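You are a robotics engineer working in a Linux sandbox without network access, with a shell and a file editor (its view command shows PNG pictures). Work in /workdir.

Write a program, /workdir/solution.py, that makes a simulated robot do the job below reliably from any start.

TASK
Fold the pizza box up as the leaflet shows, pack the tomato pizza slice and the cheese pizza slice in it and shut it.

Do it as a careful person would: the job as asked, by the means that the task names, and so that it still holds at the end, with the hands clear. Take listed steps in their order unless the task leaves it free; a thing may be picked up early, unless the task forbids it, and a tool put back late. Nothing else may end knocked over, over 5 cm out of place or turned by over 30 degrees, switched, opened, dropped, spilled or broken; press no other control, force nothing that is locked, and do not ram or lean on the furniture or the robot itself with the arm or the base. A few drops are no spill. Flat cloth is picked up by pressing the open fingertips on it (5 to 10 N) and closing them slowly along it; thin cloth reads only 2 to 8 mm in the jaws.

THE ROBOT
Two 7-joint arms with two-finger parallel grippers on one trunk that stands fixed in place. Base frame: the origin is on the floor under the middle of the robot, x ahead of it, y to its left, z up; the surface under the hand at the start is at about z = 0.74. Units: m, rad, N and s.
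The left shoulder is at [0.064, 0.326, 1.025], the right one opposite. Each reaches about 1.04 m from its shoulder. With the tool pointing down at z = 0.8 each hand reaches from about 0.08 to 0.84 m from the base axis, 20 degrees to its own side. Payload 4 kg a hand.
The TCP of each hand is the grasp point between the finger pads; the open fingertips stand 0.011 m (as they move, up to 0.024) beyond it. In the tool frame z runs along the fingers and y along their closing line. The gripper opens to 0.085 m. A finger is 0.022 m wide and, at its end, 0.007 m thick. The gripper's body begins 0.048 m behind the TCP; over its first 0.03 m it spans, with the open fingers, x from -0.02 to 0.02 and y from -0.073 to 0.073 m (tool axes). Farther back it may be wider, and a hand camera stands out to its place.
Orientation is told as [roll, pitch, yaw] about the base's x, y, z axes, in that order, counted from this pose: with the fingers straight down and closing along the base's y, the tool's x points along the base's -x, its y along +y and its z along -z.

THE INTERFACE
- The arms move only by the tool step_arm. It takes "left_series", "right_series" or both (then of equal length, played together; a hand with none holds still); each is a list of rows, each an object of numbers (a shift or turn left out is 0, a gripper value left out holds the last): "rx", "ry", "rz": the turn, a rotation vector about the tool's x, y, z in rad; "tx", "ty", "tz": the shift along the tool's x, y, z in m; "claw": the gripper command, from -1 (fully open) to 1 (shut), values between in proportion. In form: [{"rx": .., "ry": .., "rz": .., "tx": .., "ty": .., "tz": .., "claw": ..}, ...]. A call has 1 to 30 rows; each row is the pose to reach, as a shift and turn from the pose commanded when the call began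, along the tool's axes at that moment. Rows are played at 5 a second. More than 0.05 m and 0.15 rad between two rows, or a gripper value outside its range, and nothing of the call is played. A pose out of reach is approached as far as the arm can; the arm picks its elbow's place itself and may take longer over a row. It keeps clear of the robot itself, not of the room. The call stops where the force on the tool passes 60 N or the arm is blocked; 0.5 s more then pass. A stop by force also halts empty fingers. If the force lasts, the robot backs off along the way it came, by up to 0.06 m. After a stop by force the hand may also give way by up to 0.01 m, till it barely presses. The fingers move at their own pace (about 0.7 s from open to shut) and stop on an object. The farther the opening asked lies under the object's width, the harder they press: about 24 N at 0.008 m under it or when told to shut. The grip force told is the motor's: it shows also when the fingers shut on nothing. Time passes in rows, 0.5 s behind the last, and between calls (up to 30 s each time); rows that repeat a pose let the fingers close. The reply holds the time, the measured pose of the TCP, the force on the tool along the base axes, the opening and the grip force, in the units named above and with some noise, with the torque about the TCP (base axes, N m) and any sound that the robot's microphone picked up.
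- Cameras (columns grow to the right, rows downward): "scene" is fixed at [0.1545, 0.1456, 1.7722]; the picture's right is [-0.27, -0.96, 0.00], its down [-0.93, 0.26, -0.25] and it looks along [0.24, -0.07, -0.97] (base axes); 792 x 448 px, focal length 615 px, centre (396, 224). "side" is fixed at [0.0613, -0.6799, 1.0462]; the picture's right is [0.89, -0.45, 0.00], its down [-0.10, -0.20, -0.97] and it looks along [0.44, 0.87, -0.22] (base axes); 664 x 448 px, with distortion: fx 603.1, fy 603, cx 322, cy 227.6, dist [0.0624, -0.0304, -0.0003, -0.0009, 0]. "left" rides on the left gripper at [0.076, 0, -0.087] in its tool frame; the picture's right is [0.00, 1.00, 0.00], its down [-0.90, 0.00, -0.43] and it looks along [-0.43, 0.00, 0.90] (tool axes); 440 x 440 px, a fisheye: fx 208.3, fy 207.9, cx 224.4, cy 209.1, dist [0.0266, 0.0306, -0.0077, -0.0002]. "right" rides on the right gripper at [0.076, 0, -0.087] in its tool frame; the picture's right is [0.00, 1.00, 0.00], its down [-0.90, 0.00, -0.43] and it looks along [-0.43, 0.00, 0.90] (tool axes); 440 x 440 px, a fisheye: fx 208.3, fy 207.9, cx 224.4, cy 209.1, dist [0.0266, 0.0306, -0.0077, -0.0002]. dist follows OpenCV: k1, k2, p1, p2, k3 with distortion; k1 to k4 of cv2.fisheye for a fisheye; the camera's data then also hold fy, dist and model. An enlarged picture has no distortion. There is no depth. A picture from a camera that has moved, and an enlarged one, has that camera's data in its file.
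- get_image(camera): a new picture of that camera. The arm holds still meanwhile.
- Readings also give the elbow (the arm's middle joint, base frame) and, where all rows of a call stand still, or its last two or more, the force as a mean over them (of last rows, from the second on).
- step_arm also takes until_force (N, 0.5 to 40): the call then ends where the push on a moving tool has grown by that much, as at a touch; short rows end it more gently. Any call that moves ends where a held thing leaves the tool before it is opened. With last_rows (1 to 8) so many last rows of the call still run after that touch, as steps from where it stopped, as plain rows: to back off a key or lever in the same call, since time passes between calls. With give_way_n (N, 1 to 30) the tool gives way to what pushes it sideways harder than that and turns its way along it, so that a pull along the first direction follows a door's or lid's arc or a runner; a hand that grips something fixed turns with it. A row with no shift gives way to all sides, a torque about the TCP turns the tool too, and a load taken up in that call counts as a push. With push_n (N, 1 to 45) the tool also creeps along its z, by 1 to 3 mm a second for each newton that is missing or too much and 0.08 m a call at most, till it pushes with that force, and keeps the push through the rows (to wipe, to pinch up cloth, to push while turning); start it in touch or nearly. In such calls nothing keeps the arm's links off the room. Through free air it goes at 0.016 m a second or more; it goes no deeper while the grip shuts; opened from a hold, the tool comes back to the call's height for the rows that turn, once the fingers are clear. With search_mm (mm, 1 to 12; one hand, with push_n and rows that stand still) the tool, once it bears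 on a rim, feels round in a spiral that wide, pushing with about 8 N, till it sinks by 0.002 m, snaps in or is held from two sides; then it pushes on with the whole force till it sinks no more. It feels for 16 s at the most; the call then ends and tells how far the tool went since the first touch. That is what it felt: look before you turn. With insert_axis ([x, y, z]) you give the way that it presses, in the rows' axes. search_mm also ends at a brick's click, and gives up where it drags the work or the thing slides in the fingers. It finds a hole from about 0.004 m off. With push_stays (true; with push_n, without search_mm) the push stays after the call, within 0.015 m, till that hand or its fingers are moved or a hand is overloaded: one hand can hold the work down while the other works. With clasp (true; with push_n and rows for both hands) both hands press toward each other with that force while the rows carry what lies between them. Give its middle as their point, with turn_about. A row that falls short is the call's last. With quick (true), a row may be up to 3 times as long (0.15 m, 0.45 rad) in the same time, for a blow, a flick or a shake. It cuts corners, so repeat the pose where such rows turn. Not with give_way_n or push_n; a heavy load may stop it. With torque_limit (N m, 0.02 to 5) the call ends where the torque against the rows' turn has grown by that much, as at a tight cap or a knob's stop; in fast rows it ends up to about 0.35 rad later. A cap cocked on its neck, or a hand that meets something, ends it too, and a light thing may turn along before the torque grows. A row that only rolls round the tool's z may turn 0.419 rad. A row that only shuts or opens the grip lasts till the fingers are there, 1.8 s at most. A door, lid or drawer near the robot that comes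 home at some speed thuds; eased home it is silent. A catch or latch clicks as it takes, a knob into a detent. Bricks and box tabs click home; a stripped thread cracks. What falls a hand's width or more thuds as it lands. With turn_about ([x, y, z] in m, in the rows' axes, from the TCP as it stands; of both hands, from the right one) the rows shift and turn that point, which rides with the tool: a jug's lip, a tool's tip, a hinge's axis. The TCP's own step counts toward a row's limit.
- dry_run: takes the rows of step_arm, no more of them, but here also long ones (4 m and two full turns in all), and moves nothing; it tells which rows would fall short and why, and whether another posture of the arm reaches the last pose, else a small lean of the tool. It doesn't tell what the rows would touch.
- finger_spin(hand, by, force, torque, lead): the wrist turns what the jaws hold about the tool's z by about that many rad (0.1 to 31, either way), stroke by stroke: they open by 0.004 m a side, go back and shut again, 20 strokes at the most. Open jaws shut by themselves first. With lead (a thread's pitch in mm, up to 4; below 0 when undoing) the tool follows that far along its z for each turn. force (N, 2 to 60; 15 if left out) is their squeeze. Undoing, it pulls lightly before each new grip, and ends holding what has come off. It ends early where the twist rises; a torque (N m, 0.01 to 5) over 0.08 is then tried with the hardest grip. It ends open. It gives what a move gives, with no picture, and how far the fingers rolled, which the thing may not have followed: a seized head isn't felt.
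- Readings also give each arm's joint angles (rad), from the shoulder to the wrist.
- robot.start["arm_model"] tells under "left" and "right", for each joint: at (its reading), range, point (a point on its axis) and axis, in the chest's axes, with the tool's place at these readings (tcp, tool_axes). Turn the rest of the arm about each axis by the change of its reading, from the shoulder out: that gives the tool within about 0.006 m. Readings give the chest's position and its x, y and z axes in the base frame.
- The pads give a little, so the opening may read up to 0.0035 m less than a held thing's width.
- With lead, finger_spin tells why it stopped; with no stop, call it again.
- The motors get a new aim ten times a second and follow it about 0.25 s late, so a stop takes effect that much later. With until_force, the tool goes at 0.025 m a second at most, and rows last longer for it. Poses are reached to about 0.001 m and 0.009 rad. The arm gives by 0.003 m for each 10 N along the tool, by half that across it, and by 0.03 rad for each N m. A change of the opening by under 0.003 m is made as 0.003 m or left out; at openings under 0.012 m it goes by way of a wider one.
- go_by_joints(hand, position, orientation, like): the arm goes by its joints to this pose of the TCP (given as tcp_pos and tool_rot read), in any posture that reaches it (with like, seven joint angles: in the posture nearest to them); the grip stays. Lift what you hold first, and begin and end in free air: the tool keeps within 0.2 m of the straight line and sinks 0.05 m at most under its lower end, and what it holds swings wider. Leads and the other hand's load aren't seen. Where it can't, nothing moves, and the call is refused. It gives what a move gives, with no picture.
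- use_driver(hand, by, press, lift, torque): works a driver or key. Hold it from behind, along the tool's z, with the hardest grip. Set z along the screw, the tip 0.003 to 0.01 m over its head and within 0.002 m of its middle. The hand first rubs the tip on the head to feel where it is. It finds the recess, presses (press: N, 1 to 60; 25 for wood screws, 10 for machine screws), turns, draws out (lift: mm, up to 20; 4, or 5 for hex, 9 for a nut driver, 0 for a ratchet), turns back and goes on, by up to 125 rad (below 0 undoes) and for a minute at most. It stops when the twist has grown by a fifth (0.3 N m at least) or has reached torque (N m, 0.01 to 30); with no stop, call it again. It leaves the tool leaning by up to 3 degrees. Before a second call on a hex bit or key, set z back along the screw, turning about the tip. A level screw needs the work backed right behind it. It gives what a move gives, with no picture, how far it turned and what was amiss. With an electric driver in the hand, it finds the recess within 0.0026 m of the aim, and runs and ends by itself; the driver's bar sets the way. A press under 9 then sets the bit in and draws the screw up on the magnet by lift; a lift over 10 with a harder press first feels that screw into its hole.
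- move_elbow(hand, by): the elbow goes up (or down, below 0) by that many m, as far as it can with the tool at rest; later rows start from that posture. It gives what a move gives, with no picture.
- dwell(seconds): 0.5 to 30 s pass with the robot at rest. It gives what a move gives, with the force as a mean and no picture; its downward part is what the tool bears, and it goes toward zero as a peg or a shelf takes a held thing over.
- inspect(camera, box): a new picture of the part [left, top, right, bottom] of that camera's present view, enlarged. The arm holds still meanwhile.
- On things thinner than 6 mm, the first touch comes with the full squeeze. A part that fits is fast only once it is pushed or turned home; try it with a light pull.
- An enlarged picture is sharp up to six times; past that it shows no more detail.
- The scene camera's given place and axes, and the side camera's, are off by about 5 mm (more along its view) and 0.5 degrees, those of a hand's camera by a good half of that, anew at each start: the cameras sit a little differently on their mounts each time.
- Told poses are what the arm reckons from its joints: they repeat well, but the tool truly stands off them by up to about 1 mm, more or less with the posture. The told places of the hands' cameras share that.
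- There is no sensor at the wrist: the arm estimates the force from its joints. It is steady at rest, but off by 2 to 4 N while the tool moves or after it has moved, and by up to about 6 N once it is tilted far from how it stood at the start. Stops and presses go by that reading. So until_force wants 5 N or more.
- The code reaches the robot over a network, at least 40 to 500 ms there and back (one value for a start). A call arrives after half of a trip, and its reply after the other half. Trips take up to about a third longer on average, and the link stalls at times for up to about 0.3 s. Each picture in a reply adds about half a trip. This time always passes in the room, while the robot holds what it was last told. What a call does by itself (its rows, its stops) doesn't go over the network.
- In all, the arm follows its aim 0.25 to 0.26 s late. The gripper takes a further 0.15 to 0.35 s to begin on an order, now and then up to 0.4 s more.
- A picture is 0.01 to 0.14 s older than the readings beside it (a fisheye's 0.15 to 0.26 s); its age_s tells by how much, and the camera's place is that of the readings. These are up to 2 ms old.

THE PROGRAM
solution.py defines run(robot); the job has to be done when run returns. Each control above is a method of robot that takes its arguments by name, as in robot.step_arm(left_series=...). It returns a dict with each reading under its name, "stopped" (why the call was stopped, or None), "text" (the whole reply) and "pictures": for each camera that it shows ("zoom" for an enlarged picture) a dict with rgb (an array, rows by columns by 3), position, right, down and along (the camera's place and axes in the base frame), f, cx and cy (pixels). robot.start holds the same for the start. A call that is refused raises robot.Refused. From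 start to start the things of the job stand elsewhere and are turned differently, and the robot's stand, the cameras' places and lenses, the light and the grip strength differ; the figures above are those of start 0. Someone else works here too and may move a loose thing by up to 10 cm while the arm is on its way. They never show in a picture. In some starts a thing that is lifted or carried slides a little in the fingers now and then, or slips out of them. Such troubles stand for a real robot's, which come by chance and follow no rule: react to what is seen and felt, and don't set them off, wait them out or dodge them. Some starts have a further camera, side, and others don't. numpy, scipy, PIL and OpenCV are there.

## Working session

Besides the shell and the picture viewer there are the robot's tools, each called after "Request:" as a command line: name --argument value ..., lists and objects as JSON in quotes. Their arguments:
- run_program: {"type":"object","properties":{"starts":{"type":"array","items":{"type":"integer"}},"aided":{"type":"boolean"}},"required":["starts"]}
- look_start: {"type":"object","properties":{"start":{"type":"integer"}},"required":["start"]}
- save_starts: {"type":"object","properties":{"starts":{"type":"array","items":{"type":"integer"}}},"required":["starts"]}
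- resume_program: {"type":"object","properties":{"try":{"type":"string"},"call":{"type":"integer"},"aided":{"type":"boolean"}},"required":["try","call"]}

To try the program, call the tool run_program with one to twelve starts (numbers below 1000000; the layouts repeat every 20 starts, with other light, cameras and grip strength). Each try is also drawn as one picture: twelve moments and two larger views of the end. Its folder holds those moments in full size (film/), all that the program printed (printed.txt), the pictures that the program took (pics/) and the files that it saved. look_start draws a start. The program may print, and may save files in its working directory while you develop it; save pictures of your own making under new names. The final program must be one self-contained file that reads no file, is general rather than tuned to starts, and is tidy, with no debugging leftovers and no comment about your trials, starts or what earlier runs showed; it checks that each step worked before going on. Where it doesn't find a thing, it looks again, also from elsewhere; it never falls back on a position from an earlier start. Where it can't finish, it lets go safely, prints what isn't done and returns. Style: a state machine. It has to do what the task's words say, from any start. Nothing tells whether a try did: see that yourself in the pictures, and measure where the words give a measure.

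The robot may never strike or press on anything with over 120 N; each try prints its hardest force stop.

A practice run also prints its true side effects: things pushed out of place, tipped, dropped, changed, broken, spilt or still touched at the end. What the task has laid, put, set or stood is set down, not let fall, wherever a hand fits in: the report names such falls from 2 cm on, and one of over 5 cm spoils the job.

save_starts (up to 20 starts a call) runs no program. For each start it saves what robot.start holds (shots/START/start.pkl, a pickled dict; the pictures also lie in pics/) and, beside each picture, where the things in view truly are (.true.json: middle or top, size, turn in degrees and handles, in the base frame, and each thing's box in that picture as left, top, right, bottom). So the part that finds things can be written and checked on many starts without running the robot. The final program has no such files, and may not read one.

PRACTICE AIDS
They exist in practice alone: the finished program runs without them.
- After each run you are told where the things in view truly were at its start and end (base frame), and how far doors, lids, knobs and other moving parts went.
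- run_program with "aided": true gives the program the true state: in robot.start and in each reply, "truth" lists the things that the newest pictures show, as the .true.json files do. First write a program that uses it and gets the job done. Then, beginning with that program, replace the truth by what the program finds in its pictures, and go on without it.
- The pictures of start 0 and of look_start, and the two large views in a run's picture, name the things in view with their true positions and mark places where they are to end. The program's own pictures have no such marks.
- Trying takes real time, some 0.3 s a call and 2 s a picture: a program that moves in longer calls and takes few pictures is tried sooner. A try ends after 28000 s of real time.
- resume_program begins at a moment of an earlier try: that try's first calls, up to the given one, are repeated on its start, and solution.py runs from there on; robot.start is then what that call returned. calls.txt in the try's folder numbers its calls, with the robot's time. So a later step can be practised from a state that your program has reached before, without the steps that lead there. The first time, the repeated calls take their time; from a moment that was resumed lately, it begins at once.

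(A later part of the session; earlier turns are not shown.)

Request:
run_program --starts '[125,119,135,121,122,123]' --aided true

```text
start 125: the program ran to its end; ended at 959 s after 449 calls; force stops 0; side effects: none; picture: runs/073_start125/film.png
truly, at the start (base frame, m): pizza box middle [0.351, 0.188, 0.741], turned 0.0 degrees; tomato pizza slice middle [0.609, -0.078, 0.757], turned -169.0 degrees; pizza box inside top [0.351, 0.19, 0.743], turned 0.0 degrees; cheese pizza slice middle [0.523, -0.095, 0.757], turned -169.0 degrees; pizza box right lid wing middle [0.445, 0.408, 0.741], turned to 0.0 degrees (shut 90.0, open 0.0); pizza box right back ear middle [0.455, 0.299, 0.741], turned to 0.0 degrees (shut 90.0, open 0.0); pizza box lid middle [0.349, 0.404, 0.741], turned to -0.0 degrees (shut 90.0, open 0.0); pizza box back wall middle [0.35, 0.299, 0.741], turned to -0.0 degrees (shut 90.0, open 0.0); clear pane middle [0.473, -0.25, 0.794], turned 0.0 degrees; leaflet middle [0.738, 0.29, 0.873], turned -95.0 degrees; pizza box lid flap middle [0.349, 0.505, 0.741], turned to 0.0 degrees (shut 90.0, open 0.0); pizza box right side middle [0.456, 0.189, 0.741], turned to 0.0 degrees (shut 90.0, open 0.0); pizza board middle [0.566, -0.087, 0.744], turned 101.0 degrees; pizza box inner wall middle [0.351, 0.023, 0.741], turned to 0.0 degrees (shut 90.0, open 0.0); pizza box right front ear middle [0.457, 0.076, 0.741], turned to -0.0 degrees (shut 90.0, open 0.0); pizza box left lid wing middle [0.254, 0.407, 0.741], turned to 0.0 degrees (shut 90.0, open 0.0)
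truly, at the end (base frame, m): pizza box middle [0.439, 0.141, 0.741], turned -1.0 degrees; tomato pizza slice middle [0.609, -0.078, 0.757], turned -169.0 degrees; pizza box inside top [0.439, 0.143, 0.743], turned -1.0 degrees; cheese pizza slice middle [0.523, -0.095, 0.757], turned -169.0 degrees; pizza box lid middle [0.443, 0.343, 0.801], turned to -1.1 degrees (shut 90.0, open 0.0); pizza box lid flap middle [0.444, 0.433, 0.846], turned to 0.2 degrees (shut 90.0, open 0.0); pizza box wall top middle [0.438, 0.058, 0.79], turned to 86.1 degrees (shut 90.0, open 0.0); pizza box right lid wing middle [0.538, 0.344, 0.803], turned to 2.0 degrees (shut 90.0, open 0.0); pizza box front wall middle [0.438, 0.054, 0.766], turned to 89.4 degrees (shut 90.0, open 0.0); pizza box inner wall middle [0.438, 0.061, 0.766], turned to 93.0 degrees (shut 90.0, open 0.0); pizza box left lid wing middle [0.347, 0.347, 0.802], turned to 0.4 degrees (shut 90.0, open 0.0); pizza box left front ear middle [0.385, 0.059, 0.766], turned to 89.6 degrees (shut 90.0, open 0.0); pizza box right front ear middle [0.49, 0.057, 0.766], turned to 89.6 degrees (shut 90.0, open 0.0); pizza box right back ear middle [0.495, 0.225, 0.766], turned to 87.4 degrees (shut 90.0, open 0.0); pizza box back wall middle [0.441, 0.249, 0.753], turned to 27.8 degrees (shut 90.0, open 0.0); pizza box left back ear middle [0.386, 0.226, 0.766], turned to 87.9 degrees (shut 90.0, open 0.0)
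truly, parts that move: pizza box right lid wing turns from 90 (shut) to 0 (open) degrees: 0 at the start, 0 to 2 on the way, 2 at the end; pizza box right back ear turns from 90 (shut) to 0 (open) degrees: 0 at the start, -45 to 148.6 on the way, 87.4 at the end; pizza box lid turns from 90 (shut) to 0 (open) degrees: -0 at the start, -1.3 to 0.1 on the way, -1.1 at the end; pizza box back wall turns from 90 (shut) to 0 (open) degrees: -0 at the start, -0.8 to 83.8 on the way, 27.8 at the end; pizza box lid flap turns from 90 (shut) to 0 (open) degrees: 0 at the start, 0 to 0.3 on the way, 0.2 at the end; pizza box right side turns from 90 (shut) to 0 (open) degrees: 0 at the start, 0 to 150.9 on the way, 89.7 at the end; pizza box inner wall turns from 90 (shut) to 0 (open) degrees: 0 at the start, 0 to 108.4 on the way, 93 at the end; pizza box right front ear turns from 90 (shut) to 0 (open) degrees: -0 at the start, -45.1 to 148.7 on the way, 89.6 at the end
15s] BACK 0.82 at [437.1 134.5  -1.2] err [ 0.1 -1.5 -0.2] | true fw=89 top=86 in=93 bw=32 lid=-1 fS=91 fFE=90 fBE=88 nS=91 nFE=90 nBE=88 | off top=4 clicks 2
   (tipped 0.54)
   glance 0.64 [-0.8 -0.4  0. ] true-est [-0.1  1.5  0.2]
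   press right depth 20.0 F [ -6.4 -12.8  26. ] give [ 0.2  0.7 21.2]
   lift left 16.2/4N 14.1/2N box [ 0.6 14.5] top=86
[775s] FAR_WING 0.81 at [437.8 136.2  -1.1] err [-0.2 -0.8 -0.1] | true fw=89 top=86 in=93 bw=28 lid=-1 fS=91 fFE=90 fBE=88 fW=1 nS=91 nFE=90 nBE=88 | off top=4 clicks 2
[775s] FAR_WING 0.85 at [437.9 135.9  -1. ] err [-0.1 -1.1 -0. ] | true base=2 fw=89 top=86 in=93 bw=28 lid=-1 fS=92 fFE=90 fBE=88 fW=1 nS=92 nFE=90 nBE=88 | off fw=8 top=4 clicks 2
   glance 0.64 [-0.4 -0.5  0. ] true-est [0.1 1.1 0. ]
   press right depth 19.4 F [ -4.  -10.1  26.4] give [-0.4  1.2 20.7]
   lift left 17.3/4N 14.5/1N box [ 0.8 13.1] in=93 fS=90
[834s] FAR_WING 0.81 at [438.6 137.4  -1. ] err [-0.4 -1.6  0. ] | true fw=89 top=86 in=93 bw=28 lid=-1 fS=91 fFE=90 fBE=87 fW=2 nS=91 nFE=90 nBE=88 | off top=4 clicks 2
[834s] FAR_WING 0.85 at [438.6 137.1  -1. ] err [-0.4 -1.9  0. ] | true base=2 fw=89 top=86 in=93 bw=28 lid=-1 fS=92 fFE=90 fBE=87 fW=2 nS=92 nFE=90 nBE=88 | off fw=8 top=4 clicks 2
   glance 0.66 [-0.5 -0.1 -0. ] true-est [ 0.4  1.9 -0. ]
   press right depth 20.0 F [ -4.5 -11.6  26.5] give [-0.1  1.2 21.5]
   lift left 16.3/4N 14.8/1N box [ 0.2 12.9] in=93
[894s] FAR_WING 0.83 at [438.5 138.8  -1. ] err [-0.5 -1.2 -0. ] | true fw=89 top=86 in=93 bw=28 lid=-1 fS=91 fFE=90 fBE=87 fW=2 nS=91 nFE=90 nBE=88 | off top=4 clicks 2
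[894s] FAR_WING 0.85 at [438.5 138.6  -1. ] err [-0.5 -1.4  0. ] | true base=2 fw=89 top=86 in=93 bw=28 lid=-1 fS=92 fFE=90 fBE=87 fW=2 nS=92 nFE=90 nBE=88 | off fw=8 top=4 clicks 2
   glance 0.68 [-0.1 -0.4  0. ] true-est [ 0.5  1.4 -0. ]
   press right depth 20.0 F [ -5.8 -12.4  25.4] give [ 0.2  0.9 21.3]
   lift left 15.9/4N 14.5/1N box [ 0.3 13.4] in=93
[955s] FAR_WING 0.84 at [438.8 140.   -1. ] err [-0.2 -1.  -0. ] | true fw=89 top=86 in=93 bw=28 lid=-1 fS=91 fFE=90 fBE=87 fW=2 nS=91 nFE=90 nBE=88 | off top=4 clicks 2
[955s] FAR_WING 0.86 at [439.  139.8  -1. ] err [ 0.  -1.2 -0. ] | true base=2 fw=89 top=86 in=93 bw=28 lid=-1 fS=92 fFE=90 fBE=87 fW=2 nS=92 nFE=90 nBE=88 | off fw=7 top=4 clicks 2
Giving up: folding the lid's far wing did not work in 4 tries. Not done: folding the lid's far wing; folding the lid's near wing; folding the lid's flap; packing the two slices; shutting the lid.

start 119: the program ran to its end; ended at 899 s after 425 calls; force stops 0; side effects: none; picture: runs/073_start119/film.png
truly, at the start (base frame, m): pizza box middle [0.346, 0.168, 0.741], turned -15.0 degrees; tomato pizza slice middle [0.377, -0.153, 0.757], turned 10.0 degrees; pizza box inside top [0.347, 0.17, 0.743], turned -15.0 degrees; cheese pizza slice middle [0.464, -0.137, 0.757], turned 10.0 degrees; clear pane middle [0.423, -0.3, 0.794], turned 0.0 degrees; pizza board middle [0.42, -0.145, 0.744], turned -80.0 degrees; pane holder middle [0.423, -0.33, 0.752], turned 0.0 degrees; yellow sign middle [0.423, -0.36, 0.765], turned 0.0 degrees; pizza box right back ear middle [0.477, 0.247, 0.741], turned to 0.0 degrees (shut 90.0, open 0.0); pizza box right lid wing middle [0.496, 0.355, 0.741], turned to 0.0 degrees (shut 90.0, open 0.0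); pizza box back wall middle [0.375, 0.275, 0.741], turned to -0.0 degrees (shut 90.0, open 0.0); pizza box lid middle [0.402, 0.377, 0.741], turned to -0.0 degrees (shut 90.0, open 0.0); pizza box right side middle [0.448, 0.141, 0.741], turned to 0.0 degrees (shut 90.0, open 0.0); pizza box right front ear middle [0.419, 0.032, 0.741], turned to -0.0 degrees (shut 90.0, open 0.0); pizza box lid flap middle [0.429, 0.474, 0.741], turned to 0.0 degrees (shut 90.0, open 0.0); pizza box left lid wing middle [0.311, 0.405, 0.741], turned to 0.0 degrees (shut 90.0, open 0.0)
truly, at the end (base frame, m): pizza box middle [0.445, 0.102, 0.741], turned -2.0 degrees; tomato pizza slice middle [0.479, 0.103, 0.752], turned -2.0 degrees; pizza box inside top [0.445, 0.104, 0.743], turned -2.0 degrees; cheese pizza slice middle [0.409, 0.104, 0.752], turned -2.0 degrees; clear pane middle [0.423, -0.3, 0.794], turned 0.0 degrees; yellow sign middle [0.423, -0.36, 0.765], turned 0.0 degrees; chopstick case middle [0.333, 0.625, 0.749], turned -90.0 degrees; pane holder middle [0.423, -0.33, 0.752], turned 0.0 degrees; post cap middle [0.293, -0.445, 0.748], turned -90.0 degrees; guard base middle [0.438, -0.545, 0.756], turned -90.0 degrees; post cap middle [0.293, -0.52, 0.748], turned -90.0 degrees; lunch box lid middle [0.473, 0.652, 0.757], turned -90.0 degrees; pizza board middle [0.421, -0.145, 0.744], turned -80.0 degrees; grooved post middle [0.398, -0.75, 0.834], turned -90.0 degrees; grooved post middle [0.488, -0.75, 0.834], turned -90.0 degrees
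truly, parts that move: pizza box right back ear turns from 90 (shut) to 0 (open) degrees: 0 at the start, -32.5 to 149.1 on the way, 89.4 at the end; pizza box right lid wing turns from 90 (shut) to 0 (open) degrees: 0 at the start, 0 to 161.2 on the way, 96.4 at the end; pizza box back wall turns from 90 (shut) to 0 (open) degrees: -0 at the start, -1.1 to 90.5 on the way, 87.4 at the end; pizza box lid turns from 90 (shut) to 0 (open) degrees: -0 at the start, -1.3 to 93.1 on the way, 93.1 at the end; pizza box right side turns from 90 (shut) to 0 (open) degrees: 0 at the start, 0 to 147.8 on the way, 89.5 at the end; pizza box right front ear turns from 90 (shut) to 0 (open) degrees: -0 at the start, -32.5 to 145.2 on the way, 89.6 at the end; pizza box lid flap turns from 90 (shut) to 0 (open) degrees: 0 at the start, 0 to 112.4 on the way, 86.6 at the end; pizza box left lid wing turns from 90 (shut) to 0 (open) degrees: 0 at the start, 0 to 163 on the way, 97.5 at the end
loose [(array([ 462.5, -136.5]), 10, 0.91), (array([ 375.5, -151.5]), 10, 0.88)] [('t', [0.377, -0.153, 0.757], 10.0, 0), ('c', [0.464, -0.137, 0.757], 10.0, 0)]
   loose [(array([ 376. , -152.5]), 10, 0.94), (array([ 463. , -137.5]), 10, 0.9)] [('t', [0.377, -0.153, 0.757], 10.0, 0), ('c', [0.464, -0.137, 0.757], 10.0, 0)]
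   loose [(array([ 376.5, -152. ]), 10, 0.94), (array([ 463.5, -137. ]), 10, 0.76)] [('t', [0.377, -0.153, 0.757], 10.0, 0), ('c', [0.464, -0.137, 0.757], 10.0, 0)]
   grasp 8.0 47.7 1.4
   glance 0.81 [-0.1 -1.2 -0. ] true-est [ 0.3 -0.5  0. ]
[781s] PACK 0.80 at [443.8 106.7  -2. ] err [-0.2  0.7  0. ] | true fw=89 top=87 in=92 bw=28 lid=-1 flap=65 fS=90 fFE=90 fBE=88 fW=96 nS=91 nFE=90 nBE=87 nW=98 | off  clicks 2
[781s] PACK 0.60 at [443.9 104.8  -1.9] err [-0.1 -1.2  0.1] | true base=2 fw=89 top=87 in=92 bw=28 lid=-1 flap=65 fS=91 fFE=90 fBE=88 fW=96 nS=92 nFE=90 nBE=87 nW=98 | off fw=6 bw=-27 flap=26 fW=-12 nW=-13 clicks 2
   packed [(array([34.3,  5.7]), -2, 0.44)] [('t', array([35.2,  0.5, 12. ]), -2.0, 0), ('c', array([  28.6, -242.8,   17. ]), 10.0, 0)]
   loose [(array([ 462.5, -136.5]), 10, 0.91)] [('t', [0.479, 0.106, 0.752], -2.0, 0), ('c', [0.464, -0.137, 0.757], 10.0, 0)]
   loose [(array([ 464.5, -136. ]), 10, 0.93)] [('t', [0.479, 0.106, 0.752], -2.0, 0), ('c', [0.464, -0.137, 0.757], 10.0, 0)]
   loose [(array([ 463.5, -135.5]), 10, 0.94)] [('t', [0.479, 0.106, 0.752], -2.0, 0), ('c', [0.464, -0.137, 0.757], 10.0, 0)]
   grasp 8.0 46.699999999999996 1.7
   glance 0.83 [-0.3 -1.4 -0.1] true-est [ 0.2 -0.7 -0. ]
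[825s] PACK 0.83 at [443.9 106.7  -2. ] err [-0.1  0.7  0. ] | true fw=89 top=87 in=92 bw=28 lid=-1 flap=65 fS=90 fFE=90 fBE=88 fW=96 nS=91 nFE=90 nBE=87 nW=98 | off  clicks 2
[825s] PACK 0.61 at [444.  104.8  -1.9] err [-0.  -1.2  0.1] | true base=2 fw=89 top=87 in=92 bw=28 lid=-1 flap=65 fS=91 fFE=90 fBE=88 fW=96 nS=92 nFE=90 nBE=87 nW=98 | off fw=7 bw=-27 flap=26 fW=-12 nW=-13 clicks 2
   packed [(array([-36.2,   4.7]), -2, 0.76), (array([32.9,  4.1]), -2, 0.52)] [('t', array([35.1,  0.5, 12. ]), -2.0, 0), ('c', array([-35. ,   0.1,  12. ]), -2.0, 0)]
   glance 0.71 [-0.2  1.3  0.3] true-est [ 0.1 -0.7 -0. ]
   press right depth 5.0 F [-2.3 -2.8 16. ] give [0.  0.  8.9]
[883s] SHUT 1.00 at [444.6 102.7  -2.1] err [-0.4  0.7 -0.1] | true fw=89 top=87 in=92 bw=87 lid=93 flap=87 fS=91 fFE=90 fBE=89 fW=96 nS=91 nFE=90 nBE=89 nW=98 | off top=3 lid=-3 flap=3 fW=-6 nW=-8 clicks 2
The box is folded, packed and shut.

start 135: the program ran to its end; ended at 909 s after 426 calls; force stops 0; side effects: none; picture: runs/073_start135/film.png
truly, at the start (base frame, m): pizza box middle [0.502, 0.209, 0.741], turned 23.0 degrees; tomato pizza slice middle [0.443, -0.109, 0.757], turned -6.0 degrees; pizza box inside top [0.502, 0.211, 0.743], turned 23.0 degrees; cheese pizza slice middle [0.53, -0.118, 0.757], turned -6.0 degrees; clear pane middle [0.473, -0.25, 0.794], turned 0.0 degrees; pizza board middle [0.487, -0.113, 0.744], turned -96.0 degrees; pane holder middle [0.473, -0.28, 0.752], turned 0.0 degrees; yellow sign middle [0.473, -0.31, 0.765], turned 0.0 degrees; pizza box back wall middle [0.459, 0.311, 0.741], turned to -0.0 degrees (shut 90.0, open 0.0); pizza box left back ear middle [0.362, 0.269, 0.741], turned to 0.0 degrees (shut 90.0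, open 0.0); pizza box right back ear middle [0.556, 0.352, 0.741], turned to 0.0 degrees (shut 90.0, open 0.0); pizza box inner wall middle [0.567, 0.058, 0.741], turned to 0.0 degrees (shut 90.0, open 0.0); pizza box left side middle [0.405, 0.168, 0.741], turned to 0.0 degrees (shut 90.0, open 0.0); pizza box right side middle [0.599, 0.251, 0.741], turned to 0.0 degrees (shut 90.0, open 0.0); pizza box lid middle [0.417, 0.408, 0.741], turned to -0.0 degrees (shut 90.0, open 0.0); pizza box left front ear middle [0.449, 0.064, 0.741], turned to -0.0 degrees (shut 90.0, open 0.0)
truly, at the end (base frame, m): pizza box middle [0.417, 0.114, 0.741], turned -1.0 degrees; tomato pizza slice middle [0.451, 0.115, 0.752], turned -1.0 degrees; pizza box inside top [0.417, 0.116, 0.743], turned -1.0 degrees; cheese pizza slice middle [0.381, 0.115, 0.752], turned -1.0 degrees; post cap middle [0.343, -0.395, 0.748], turned -90.0 degrees; clear pane middle [0.473, -0.25, 0.794], turned 0.0 degrees; post cap middle [0.343, -0.47, 0.748], turned -90.0 degrees; yellow sign middle [0.473, -0.31, 0.765], turned 0.0 degrees; chopstick case middle [0.383, 0.675, 0.749], turned -90.0 degrees; guard base middle [0.488, -0.495, 0.756], turned -90.0 degrees; pane holder middle [0.473, -0.28, 0.752], turned 0.0 degrees; grooved post middle [0.448, -0.7, 0.834], turned -90.0 degrees; lunch box lid middle [0.523, 0.702, 0.757], turned -90.0 degrees; grooved post middle [0.538, -0.7, 0.834], turned -90.0 degrees; tasting dish middle [0.338, -0.665, 0.753], turned -90.0 degrees; pizza board middle [0.486, -0.113, 0.744], turned -96.0 degrees
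truly, parts that move: pizza box back wall turns from 90 (shut) to 0 (open) degrees: -0 at the start, -1.1 to 90.5 on the way, 87.5 at the end; pizza box left back ear turns from 90 (shut) to 0 (open) degrees: 0 at the start, -72.7 to 148 on the way, 89.4 at the end; pizza box right back ear turns from 90 (shut) to 0 (open) degrees: 0 at the start, -40.6 to 144.5 on the way, 89.4 at the end; pizza box inner wall turns from 90 (shut) to 0 (open) degrees: 0 at the start, 0 to 109.2 on the way, 88.6 at the end; pizza box left side turns from 90 (shut) to 0 (open) degrees: 0 at the start, 0 to 159 on the way, 90.4 at the end; pizza box right side turns from 90 (shut) to 0 (open) degrees: 0 at the start, 0 to 149.7 on the way, 89.7 at the end; pizza box lid turns from 90 (shut) to 0 (open) degrees: -0 at the start, -1.2 to 93.6 on the way, 93.6 at the end; pizza box left front ear turns from 90 (shut) to 0 (open) degrees: -0 at the start, -72.8 to 167 on the way, 89.6 at the end
95 nS=91 nFE=90 nBE=87 nW=99 | off fw=-10 bw=-3 flap=66 fW=-6 nW=-4 clicks 2
   loose [(array([ 441.5, -109.5]), -5, 0.88), (array([ 531.5, -118.5]), -5, 0.86)] [('t', [0.443, -0.109, 0.757], -6.0, 0), ('c', [0.53, -0.118, 0.757], -6.0, 0)]
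   loose [(array([ 442., -109.]), -5, 0.93), (array([ 530.5, -116.5]), -5, 0.86)] [('t', [0.443, -0.109, 0.757], -6.0, 0), ('c', [0.53, -0.118, 0.757], -6.0, 0)]
   loose [(array([ 442.5, -107. ]), -5, 0.92), (array([ 531. , -117.5]), -8, 0.71)] [('t', [0.443, -0.109, 0.757], -6.0, 0), ('c', [0.53, -0.118, 0.757], -6.0, 0)]
   grasp 8.0 47.300000000000004 1.5
   glance 0.82 [ 0.1 -2.   0. ] true-est [-0.3 -1.5  0.4]
[791s] PACK 0.77 at [415.  119.1  -0.4] err [ 0.   1.1 -0.4] | true fw=89 top=91 in=88 bw=28 lid=-1 flap=64 fS=90 fFE=90 fBE=84 fW=95 nS=92 nFE=90 nBE=87 nW=99 | off  clicks 2
[791s] PACK 0.78 at [415.2 118.6  -0.4] err [ 0.2  0.6 -0.4] | true base=1 fw=89 top=91 in=88 bw=28 lid=-1 flap=64 fS=90 fFE=90 fBE=84 fW=95 nS=92 nFE=90 nBE=87 nW=99 | off  clicks 2
   packed [(array([34.5,  4.7]), 1, 0.46)] [('t', array([34.8,  1.6, 12. ]), -1.0, 0), ('c', array([ 116.5, -235.8,   17. ]), -6.0, 0)]
   loose [(array([ 531.5, -118.5]), -5, 0.86)] [('t', [0.45, 0.12, 0.752], -1.0, 0), ('c', [0.53, -0.118, 0.757], -6.0, 0)]
   loose [(array([ 530.5, -118. ]), -5, 0.93)] [('t', [0.45, 0.12, 0.752], -1.0, 0), ('c', [0.53, -0.118, 0.757], -6.0, 0)]
   loose [(array([ 529.5, -116. ]), -5, 0.91)] [('t', [0.45, 0.12, 0.752], -1.0, 0), ('c', [0.53, -0.118, 0.757], -6.0, 0)]
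   grasp 8.0 46.1 3.3
   glance 0.84 [ 0.  -1.1  0. ] true-est [-0.2 -0.6  0.4]
[836s] PACK 0.78 at [415.2 119.   -0.4] err [ 0.2  1.  -0.4] | true fw=89 top=91 in=88 bw=28 lid=-1 flap=64 fS=90 fFE=90 fBE=84 fW=95 nS=92 nFE=90 nBE=87 nW=99 | off  clicks 2
[836s] PACK 0.78 at [415.1 118.1  -0.4] err [ 0.1  0.1 -0.4] | true base=1 fw=89 top=91 in=88 bw=28 lid=-1 flap=64 fS=91 fFE=90 fBE=84 fW=95 nS=93 nFE=90 nBE=87 nW=99 | off fw=4 clicks 2
   packed [(array([-36. ,   4.3]), -2, 0.66), (array([34.5,  4.7]), 1, 0.53)] [('t', array([34.8,  1.2, 12. ]), -1.0, 0), ('c', array([-35.2,  -0.2,  12. ]), -1.0, 0)]
   glance 0.75 [-0.3  0.9  0.2] true-est [-0.2 -1.   0.4]
   press right depth 5.0 F [-2.5 -4.6 19.5] give [-0.1 -0.1  8.8]
[893s] SHUT 1.00 at [416.8 113.5  -0.6] err [-0.2 -0.5  0.4] | true fw=89 top=91 in=89 bw=88 lid=94 flap=86 fS=91 fFE=90 fBE=89 fW=95 nS=92 nFE=90 nBE=89 nW=99 | off lid=-5 flap=4 fW=-5 nW=-9 clicks 2
The box is folded, packed and shut.

start 121: the program ran to its end; ended at 881 s after 403 calls; force stops 0; side effects: none; picture: runs/073_start121/film.png
truly, at the start (base frame, m): pizza box middle [0.409, 0.178, 0.741], turned 0.0 degrees; tomato pizza slice middle [0.425, -0.104, 0.757], turned 1.0 degrees; pizza box inside top [0.409, 0.18, 0.743], turned 0.0 degrees; cheese pizza slice middle [0.513, -0.103, 0.757], turned 1.0 degrees; clear pane middle [0.473, -0.25, 0.794], turned 0.0 degrees; yellow sign middle [0.473, -0.31, 0.765], turned 0.0 degrees; pane holder middle [0.473, -0.28, 0.752], turned 0.0 degrees; pizza board middle [0.469, -0.103, 0.744], turned -89.0 degrees; pizza box inner wall middle [0.408, 0.013, 0.741], turned to 0.0 degrees (shut 90.0, open 0.0); pizza box back wall middle [0.41, 0.289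, 0.741], turned to -0.0 degrees (shut 90.0, open 0.0); pizza box right back ear middle [0.516, 0.288, 0.741], turned to 0.0 degrees (shut 90.0, open 0.0); pizza box lid middle [0.411, 0.395, 0.741], turned to -0.0 degrees (shut 90.0, open 0.0); pizza box right lid wing middle [0.507, 0.397, 0.741], turned to 0.0 degrees (shut 90.0, open 0.0); pizza box wall top middle [0.408, 0.04, 0.741], turned to 0.0 degrees (shut 90.0, open 0.0); post cap middle [0.343, -0.395, 0.748], turned -90.0 degrees; pizza box right side middle [0.515, 0.177, 0.741], turned to 0.0 degrees (shut 90.0, open 0.0)
truly, at the end (base frame, m): pizza box middle [0.384, 0.107, 0.741], turned -6.0 degrees; tomato pizza slice middle [0.419, 0.107, 0.752], turned -6.0 degrees; pizza box inside top [0.384, 0.109, 0.743], turned -6.0 degrees; cheese pizza slice middle [0.349, 0.113, 0.752], turned -6.0 degrees; post cap middle [0.343, -0.395, 0.748], turned -90.0 degrees; clear pane middle [0.473, -0.25, 0.794], turned 0.0 degrees; post cap middle [0.343, -0.47, 0.748], turned -90.0 degrees; yellow sign middle [0.473, -0.31, 0.765], turned 0.0 degrees; chopstick case middle [0.383, 0.675, 0.749], turned -90.0 degrees; guard base middle [0.488, -0.495, 0.756], turned -90.0 degrees; pane holder middle [0.473, -0.28, 0.752], turned 0.0 degrees; grooved post middle [0.448, -0.7, 0.834], turned -90.0 degrees; lunch box lid middle [0.523, 0.702, 0.757], turned -90.0 degrees; grooved post middle [0.538, -0.7, 0.834], turned -90.0 degrees; tasting dish middle [0.338, -0.665, 0.753], turned -90.0 degrees
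truly, parts that move: pizza box inner wall turns from 90 (shut) to 0 (open) degrees: 0 at the start, 0 to 136.3 on the way, 91.7 at the end; pizza box back wall turns from 90 (shut) to 0 (open) degrees: -0 at the start, -0.9 to 90.5 on the way, 87.5 at the end; pizza box right back ear turns from 90 (shut) to 0 (open) degrees: 0 at the start, -34.5 to 148.2 on the way, 89.4 at the end; pizza box lid turns from 90 (shut) to 0 (open) degrees: -0 at the start, -1.3 to 93.5 on the way, 93.5 at the end; pizza box right lid wing turns from 90 (shut) to 0 (open) degrees: 0 at the start, 0 to 162.7 on the way, 97.3 at the end; pizza box wall top turns from 90 (shut) to 0 (open) degrees: 0 at the start, -0.7 to 93.9 on the way, 87.5 at the end; pizza box right side turns from 90 (shut) to 0 (open) degrees: 0 at the start, 0 to 148.2 on the way, 90.1 at the end; pizza box left back ear turns from 90 (shut) to 0 (open) degrees: 0 at the start, -45.2 to 148.3 on the way, 89.4 at the end
   lift left 11.7/21N 7.2/11N box [ 1.2 11.7] flap=20
[715s] FLAP 0.73 at [384.  112.2  -5.9] err [-1.   1.2  0.1] | true fw=89 top=88 in=91 bw=28 lid=-1 flap=64 fS=90 fFE=90 fBE=87 fW=97 nS=91 nFE=90 nBE=87 nW=97 | off flap=3 clicks 2
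[715s] FLAP 0.68 at [383.8 110.6  -5.9] err [-1.2 -0.4  0.1] | true base=2 fw=89 top=88 in=91 bw=28 lid=-1 flap=64 fS=91 fFE=90 fBE=87 fW=97 nS=93 nFE=90 nBE=87 nW=97 | off fw=7 flap=46 clicks 2
   loose [(array([ 423.5, -103.5]), 1, 0.89), (array([ 510.5, -103.5]), 1, 0.82)] [('t', [0.425, -0.104, 0.757], 1.0, 0), ('c', [0.513, -0.103, 0.757], 1.0, 0)]
   loose [(array([ 424. , -104.5]), 1, 0.95), (array([ 512.5, -103. ]), 1, 0.9)] [('t', [0.425, -0.104, 0.757], 1.0, 0), ('c', [0.513, -0.103, 0.757], 1.0, 0)]
   loose [(array([ 424.5, -104. ]), 1, 0.94), (array([ 513. , -102.5]), 1, 0.73)] [('t', [0.425, -0.104, 0.757], 1.0, 0), ('c', [0.513, -0.103, 0.757], 1.0, 0)]
   grasp 8.0 47.6 1.7
   glance 0.79 [-0.6 -1.7 -0.2] true-est [ 1.  -1.2 -0.1]
[760s] PACK 0.75 at [383.9 111.8  -5.9] err [-1.1  0.8  0.1] | true fw=89 top=88 in=91 bw=28 lid=-1 flap=64 fS=90 fFE=90 fBE=87 fW=97 nS=91 nFE=90 nBE=87 nW=97 | off flap=3 clicks 2
   (tipped 0.56)
   packed [(array([34.2,  5.1]), -5, 0.47)] [('t', array([35. ,  2.9, 12. ]), -6.0, 0), ('c', array([ 150.6, -200.3,   17. ]), 1.0, 0)]
   loose [(array([ 510.5, -103.5]), 1, 0.81)] [('t', [0.419, 0.111, 0.752], -6.0, 0), ('c', [0.513, -0.103, 0.757], 1.0, 0)]
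   loose [(array([ 512.5, -101.5]), 1, 0.95)] [('t', [0.419, 0.111, 0.752], -6.0, 0), ('c', [0.513, -0.103, 0.757], 1.0, 0)]
   loose [(array([ 513. , -102.5]), 1, 0.94)] [('t', [0.419, 0.111, 0.752], -6.0, 0), ('c', [0.513, -0.103, 0.757], 1.0, 0)]
   grasp 8.0 46.9 1.5
   glance 0.81 [-0.  -1.6 -0.1] true-est [ 1.1 -0.8 -0.1]
[806s] PACK 0.75 at [384.2 111.6  -5.9] err [-0.8  0.6  0.1] | true fw=89 top=88 in=91 bw=28 lid=-1 flap=64 fS=90 fFE=90 fBE=87 fW=97 nS=91 nFE=90 nBE=87 nW=97 | off  clicks 2
   (tipped 0.56)
   packed [(array([-36.6,   3.7]), -5, 0.77), (array([32.7,  4.9]), -8, 0.53)] [('t', array([34.7,  3. , 12. ]), -6.0, 0), ('c', array([-34.6,   1.8,  12. ]), -6.0, 0)]
   glance 0.47 [ 0.7  1.1 -0.5] true-est [ 0.8 -0.6 -0.1]
   press right depth 5.0 F [-2.6 -7.2 21.4] give [-0.2  0.6  8.5]
[864s] SHUT 0.96 at [383.8 107.1  -5.9] err [-0.2  0.1  0.1] | true fw=89 top=88 in=92 bw=88 lid=94 flap=86 fS=90 fFE=90 fBE=89 fW=97 nS=92 nFE=90 nBE=89 nW=90 | off lid=-3 flap=4 fW=-7 clicks 2
The box is folded, packed and shut.

start 122: the program ran to its end; ended at 634 s after 280 calls; force stops 0; side effects: none; picture: runs/073_start122/film.png
truly, at the start (base frame, m): pizza box middle [0.502, 0.11, 0.741], turned -19.0 degrees; tomato pizza slice middle [0.402, -0.206, 0.757], turned 8.0 degrees; pizza box inside top [0.503, 0.112, 0.743], turned -19.0 degrees; cheese pizza slice middle [0.489, -0.194, 0.757], turned 8.0 degrees; clear pane middle [0.523, -0.35, 0.794], turned 0.0 degrees; pizza box back wall middle [0.538, 0.215, 0.741], turned to -0.0 degrees (shut 90.0, open 0.0); pizza box left back ear middle [0.438, 0.249, 0.741], turned to 0.0 degrees (shut 90.0, open 0.0); pizza board middle [0.446, -0.2, 0.744], turned -82.0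 degrees; pizza box left side middle [0.402, 0.145, 0.741], turned to 0.0 degrees (shut 90.0, open 0.0); pane holder middle [0.523, -0.38, 0.752], turned 0.0 degrees; pizza box right back ear middle [0.638, 0.18, 0.741], turned to 0.0 degrees (shut 90.0, open 0.0); pizza box lid middle [0.573, 0.315, 0.741], turned to -0.0 degrees (shut 90.0, open 0.0); yellow sign middle [0.523, -0.41, 0.765], turned 0.0 degrees; pizza box left lid wing middle [0.483, 0.349, 0.741], turned to 0.0 degrees (shut 90.0, open 0.0); pizza box right side middle [0.602, 0.076, 0.741], turned to 0.0 degrees (shut 90.0, open 0.0); pizza box right lid wing middle [0.664, 0.287, 0.741], turned to 0.0 degrees (shut 90.0, open 0.0)
truly, at the end (base frame, m): pizza box middle [0.488, 0.115, 0.741], turned -9.0 degrees; tomato pizza slice middle [0.402, -0.206, 0.757], turned 8.0 degrees; pizza box inside top [0.489, 0.116, 0.743], turned -9.0 degrees; cheese pizza slice middle [0.489, -0.194, 0.757], turned 8.0 degrees; pizza box inner wall middle [0.463, -0.037, 0.778], turned to 25.9 degrees (shut 90.0, open 0.0); pizza box left front ear middle [0.422, 0.04, 0.767], turned to 86.8 degrees (shut 90.0, open 0.0); pizza box right front ear middle [0.528, 0.016, 0.768], turned to 74.8 degrees (shut 90.0, open 0.0); pizza box right back ear middle [0.558, 0.189, 0.768], turned to 87.1 degrees (shut 90.0, open 0.0); pizza box left back ear middle [0.447, 0.207, 0.767], turned to 87.5 degrees (shut 90.0, open 0.0); pizza box wall top middle [0.466, -0.019, 0.76], turned to 1.4 degrees (shut 90.0, open 0.0); pizza box front wall middle [0.47, 0.007, 0.75], turned to 20.4 degrees (shut 90.0, open 0.0); pizza box back wall middle [0.507, 0.224, 0.742], turned to 0.1 degrees (shut 90.0, open 0.0); pizza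 box left side middle [0.407, 0.128, 0.766], turned to 87.7 degrees (shut 90.0, open 0.0); pizza box right side middle [0.571, 0.101, 0.766], turned to 85.0 degrees (shut 90.0, open 0.0); pizza box lid middle [0.524, 0.328, 0.742], turned to -0.1 degrees (shut 90.0, open 0.0); pizza box left lid wing middle [0.43, 0.347, 0.742], turned to 0.1 degrees (shut 90.0, open 0.0)
truly, parts that move: pizza box back wall turns from 90 (shut) to 0 (open) degrees: -0 at the start, -1.3 to 0.4 on the way, 0.1 at the end; pizza box left back ear turns from 90 (shut) to 0 (open) degrees: 0 at the start, -27.9 to 147.7 on the way, 87.5 at the end; pizza box left side turns from 90 (shut) to 0 (open) degrees: 0 at the start, 0 to 146.7 on the way, 87.7 at the end; pizza box right back ear turns from 90 (shut) to 0 (open) degrees: 0 at the start, -24.1 to 146.9 on the way, 87.1 at the end; pizza box lid turns from 90 (shut) to 0 (open) degrees: -0 at the start, -0.5 to 0.1 on the way, -0.1 at the end; pizza box left lid wing turns from 90 (shut) to 0 (open) degrees: 0 at the start, 0 to 0.2 on the way, 0.1 at the end; pizza box right side turns from 90 (shut) to 0 (open) degrees: 0 at the start, 0 to 144.8 on the way, 85 at the end; pizza box right lid wing turns from 90 (shut) to 0 (open) degrees: 0 at the start, 0 to 0.2 on the way, 0.1 at the end
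3 | off  clicks 0
   ears [np.int64(86), np.int64(-12), np.int64(86), np.int64(-14)]
   glance 0.48 [-0.2 -0.   0.1] true-est [ 0.6  0.6 -0.2]
   press right depth 14.7 F [-4.1 -6.6 21.3] give [ 0.7 -0.  13.1]
[367s] BACK_EARS 0.96 at [482.5 121.3 -10.3] err [-0.5 -0.7 -0.3] | true fS=87 fFE=85 fBE=87 nS=88 nFE=87 nBE=88 | off  clicks 0
   ears [np.int64(86), np.int64(86), np.int64(86), np.int64(88)]
   glance 0.80 [-0.  -0.9  0.1] true-est [0.5 0.7 0.3]
   press left depth 16.1 F [-6.   5.8 33.4] give [ 0.2 -0.4 15.8]
   lift right 10.8/16N 8.8/13N box [1.4 1. ] in=10
[477s] FRONT 0.95 at [484.4 112.5  -9.1] err [-0.6 -0.5 -0.1] | true fw=17 top=1 in=26 fS=86 fFE=74 fBE=87 nS=88 nFE=87 nBE=88 | off top=12 in=-8 clicks 0
   glance 0.77 [-0.2 -1.   0.1] true-est [0.6 0.5 0.1]
   press left depth 15.4 F [-9.4  5.1 32.2] give [ 0.5  0.1 15.2]
   lift right 4.0/9N 0.1/0N 4.2/8N 0.1/0N 4.0/7N 0.1/1N box [ 0.6 -0.4] fw=22 top=1 in=26
Trouble while rolling the front wall over and locking it: the edge of a panel did not come off the table
[527s] FRONT 0.95 at [485.4 113.6  -9.2] err [-0.6 -0.4 -0.2] | true fw=21 top=1 in=26 fS=85 fFE=75 fBE=87 nS=88 nFE=87 nBE=88 | off top=8 in=-7 clicks 0
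   glance 0.80 [ 0.  -1.1  0.1] true-est [0.6 0.4 0.2]
   press left depth 16.5 F [-8.1  5.9 30.8] give [ 0.2 -0.1 16.3]
   lift right 3.8/6N -0.0/1N 4.6/7N 0.2/1N 3.5/8N -0.1/0N box [ 1.6 -0.4] top=1 in=26
Trouble while rolling the front wall over and locking it: the edge of a panel did not come off the table
[577s] FRONT 0.93 at [487.1 114.4  -9.3] err [ 0.1 -0.6 -0.3] | true fw=21 top=1 in=26 fS=85 fFE=75 fBE=87 nS=88 nFE=87 nBE=88 | off top=9 in=-8 clicks 0
   glance 0.75 [-0.2 -1.1  0.1] true-est [-0.1  0.6  0.3]
   press left depth 15.4 F [-5.9  6.  30.8] give [-0.  -0.4 14.8]
   lift right 4.7/8N -0.9/1N 3.7/8N -0.4/2N 4.3/8N -0.4/0N box [ 0.9 -0.2] top=1 in=26
Trouble while rolling the front wall over and locking it: the edge of a panel did not come off the table
[630s] FRONT 0.94 at [488.  114.2  -9.5] err [-0.  -0.8 -0.5] | true fw=20 top=1 in=26 fS=85 fFE=75 fBE=87 nS=88 nFE=87 nBE=88 | off top=9 in=-8 clicks 0
Giving up: rolling the front wall over and locking it did not work in 4 tries. Not done: rolling the front wall over and locking it; pressing the front wall's top down flat; sliding the box to where there is room; folding up the back wall; folding the lid's far wing; folding the lid's near wing; folding the lid's flap; packing the two slices; shutting the lid.

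start 123: the program ran to its end; ended at 867 s after 427 calls; force stops 0; side effects: none; picture: runs/073_start123/film.png
truly, at the start (base frame, m): pizza box middle [0.425, 0.212, 0.741], turned 29.0 degrees; tomato pizza slice middle [0.407, -0.085, 0.757], turned -176.0 degrees; pizza box inside top [0.424, 0.213, 0.743], turned 29.0 degrees; cheese pizza slice middle [0.32, -0.092, 0.757], turned -176.0 degrees; pizza box right back ear middle [0.465, 0.359, 0.741], turned to 0.0 degrees (shut 90.0, open 0.0); pizza box right side middle [0.518, 0.262, 0.741], turned to 0.0 degrees (shut 90.0, open 0.0); pizza box right lid wing middle [0.404, 0.45, 0.741], turned to 0.0 degrees (shut 90.0, open 0.0); pizza box back wall middle [0.372, 0.309, 0.741], turned to -0.0 degrees (shut 90.0, open 0.0); clear pane middle [0.473, -0.25, 0.794], turned 0.0 degrees; pizza box lid middle [0.322, 0.402, 0.741], turned to -0.0 degrees (shut 90.0, open 0.0); pizza box right front ear middle [0.572, 0.164, 0.741], turned to -0.0 degrees (shut 90.0, open 0.0); leaflet middle [0.746, 0.182, 0.873], turned -95.0 degrees; pizza board middle [0.363, -0.089, 0.744], turned 94.0 degrees; pizza box inner wall middle [0.504, 0.067, 0.741], turned to 0.0 degrees (shut 90.0, open 0.0); pizza box left front ear middle [0.386, 0.063, 0.741], turned to -0.0 degrees (shut 90.0, open 0.0); pizza box front wall middle [0.478, 0.115, 0.741], turned to -0.0 degrees (shut 90.0, open 0.0)
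truly, at the end (base frame, m): pizza box middle [0.418, 0.123, 0.741], turned 2.0 degrees; tomato pizza slice middle [0.451, 0.126, 0.752], turned -178.0 degrees; pizza box inside top [0.418, 0.125, 0.743], turned 2.0 degrees; cheese pizza slice middle [0.381, 0.123, 0.752], turned -178.0 degrees; post cap middle [0.343, -0.395, 0.748], turned -90.0 degrees; clear pane middle [0.473, -0.25, 0.794], turned 0.0 degrees; post cap middle [0.343, -0.47, 0.748], turned -90.0 degrees; yellow sign middle [0.473, -0.31, 0.765], turned 0.0 degrees; chopstick case middle [0.383, 0.675, 0.749], turned -90.0 degrees; guard base middle [0.488, -0.495, 0.756], turned -90.0 degrees; pane holder middle [0.473, -0.28, 0.752], turned 0.0 degrees; grooved post middle [0.448, -0.7, 0.834], turned -90.0 degrees; lunch box lid middle [0.523, 0.702, 0.757], turned -90.0 degrees; grooved post middle [0.538, -0.7, 0.834], turned -90.0 degrees; tasting dish middle [0.338, -0.665, 0.753], turned -90.0 degrees
truly, parts that move: pizza box right back ear turns from 90 (shut) to 0 (open) degrees: 0 at the start, -45.3 to 147.8 on the way, 89.4 at the end; pizza box right side turns from 90 (shut) to 0 (open) degrees: 0 at the start, 0 to 150.9 on the way, 90.2 at the end; pizza box right lid wing turns from 90 (shut) to 0 (open) degrees: 0 at the start, 0 to 162.3 on the way, 97 at the end; pizza box back wall turns from 90 (shut) to 0 (open) degrees: -0 at the start, -0.9 to 90.5 on the way, 87.4 at the end; pizza box lid turns from 90 (shut) to 0 (open) degrees: -0 at the start, -1.2 to 93.2 on the way, 93.2 at the end; pizza box right front ear turns from 90 (shut) to 0 (open) degrees: -0 at the start, -45.4 to 149.8 on the way, 89.6 at the end; pizza box inner wall turns from 90 (shut) to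 0 (open) degrees: 0 at the start, 0 to 138 on the way, 91 at the end; pizza box left front ear turns from 90 (shut) to 0 (open) degrees: -0 at the start, -48.1 to 145.7 on the way, 89.6 at the end
.7]
   lift left 11.7/20N 7.3/12N box [ 0.5 10.9] flap=20
[714s] FLAP 0.83 at [415.2 127.    2.1] err [-0.8  1.   0.1] | true fw=89 top=88 in=91 bw=28 lid=-1 flap=64 fS=91 fFE=90 fBE=87 fW=97 nS=91 nFE=90 nBE=87 nW=97 | off  clicks 2
[714s] FLAP 0.81 at [415.2 126.7   2.1] err [-0.8  0.7  0.1] | true fw=89 top=88 in=91 bw=28 lid=-1 flap=64 fS=91 fFE=90 fBE=87 fW=97 nS=91 nFE=90 nBE=87 nW=97 | off  clicks 2
   loose [(array([318.5, -94.5]), 4, 0.91), (array([405.5, -85.5]), 4, 0.86)] [('t', [0.407, -0.085, 0.757], -176.0, 0), ('c', [0.32, -0.092, 0.757], -176.0, 0)]
   loose [(array([406. , -83.5]), 4, 0.92), (array([319., -91.]), 4, 0.86)] [('t', [0.407, -0.085, 0.757], -176.0, 0), ('c', [0.32, -0.092, 0.757], -176.0, 0)]
   loose [(array([406.5, -84.5]), 4, 0.94), (array([318., -92.]), 4, 0.73)] [('t', [0.407, -0.085, 0.757], -176.0, 0), ('c', [0.32, -0.092, 0.757], -176.0, 0)]
   grasp 8.0 46.699999999999996 3.0
   glance 0.82 [ 0.1 -1.2 -0. ] true-est [ 0.8 -1.  -0.1]
[754s] PACK 0.80 at [414.9 126.5   2. ] err [-1.1  0.5  0. ] | true fw=89 top=88 in=91 bw=28 lid=-1 flap=64 fS=91 fFE=90 fBE=87 fW=97 nS=91 nFE=90 nBE=87 nW=97 | off  clicks 2
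   (tipped 0.55)
   packed [(array([33.2,  4.8]), 1, 0.46)] [('t', array([34.2,  1.3, 12. ]), -178.0, 0), ('c', array([-102.5, -215. ,   17. ]), -176.0, 0)]
   loose [(array([318.5, -94.5]), 4, 0.91)] [('t', [0.449, 0.129, 0.752], -178.0, 0), ('c', [0.32, -0.092, 0.757], -176.0, 0)]
   loose [(array([319., -91.]), 4, 0.94)] [('t', [0.449, 0.129, 0.752], -178.0, 0), ('c', [0.32, -0.092, 0.757], -176.0, 0)]
   loose [(array([318. , -90.5]), 4, 0.93)] [('t', [0.449, 0.129, 0.752], -178.0, 0), ('c', [0.32, -0.092, 0.757], -176.0, 0)]
   grasp 8.0 46.0 2.8
   glance 0.83 [ 0.3 -0.6  0. ] true-est [ 1.1 -0.5 -0. ]
[797s] PACK 0.81 at [415.2 126.8   2. ] err [-0.8  0.8  0. ] | true fw=89 top=88 in=91 bw=28 lid=-1 flap=64 fS=90 fFE=90 fBE=87 fW=97 nS=91 nFE=90 nBE=87 nW=97 | off  clicks 2
   (tipped 0.59)
   packed [(array([-35.9,   4.3]), 1, 0.71), (array([33.2,  4.8]), 1, 0.54)] [('t', array([33.9,  1. , 12. ]), -178.0, 0), ('c', array([-35.2,   0.5,  12. ]), -178.0, 0)]
   glance 0.60 [-0.1  1.7  0.1] true-est [ 0.8 -0.8 -0. ]
   press right depth 5.0 F [-1.7 -2.5 18.5] give [0.9 1.7 8.8]
[852s] SHUT 0.93 at [417.2 122.7   2.2] err [-0.8 -0.3  0.2] | true fw=89 top=88 in=91 bw=87 lid=93 flap=86 fS=92 fFE=90 fBE=89 fW=97 nS=93 nFE=90 nBE=89 nW=97 | off lid=-4 flap=4 fW=-7 nW=-7 clicks 2
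The box is folded, packed and shut.
```

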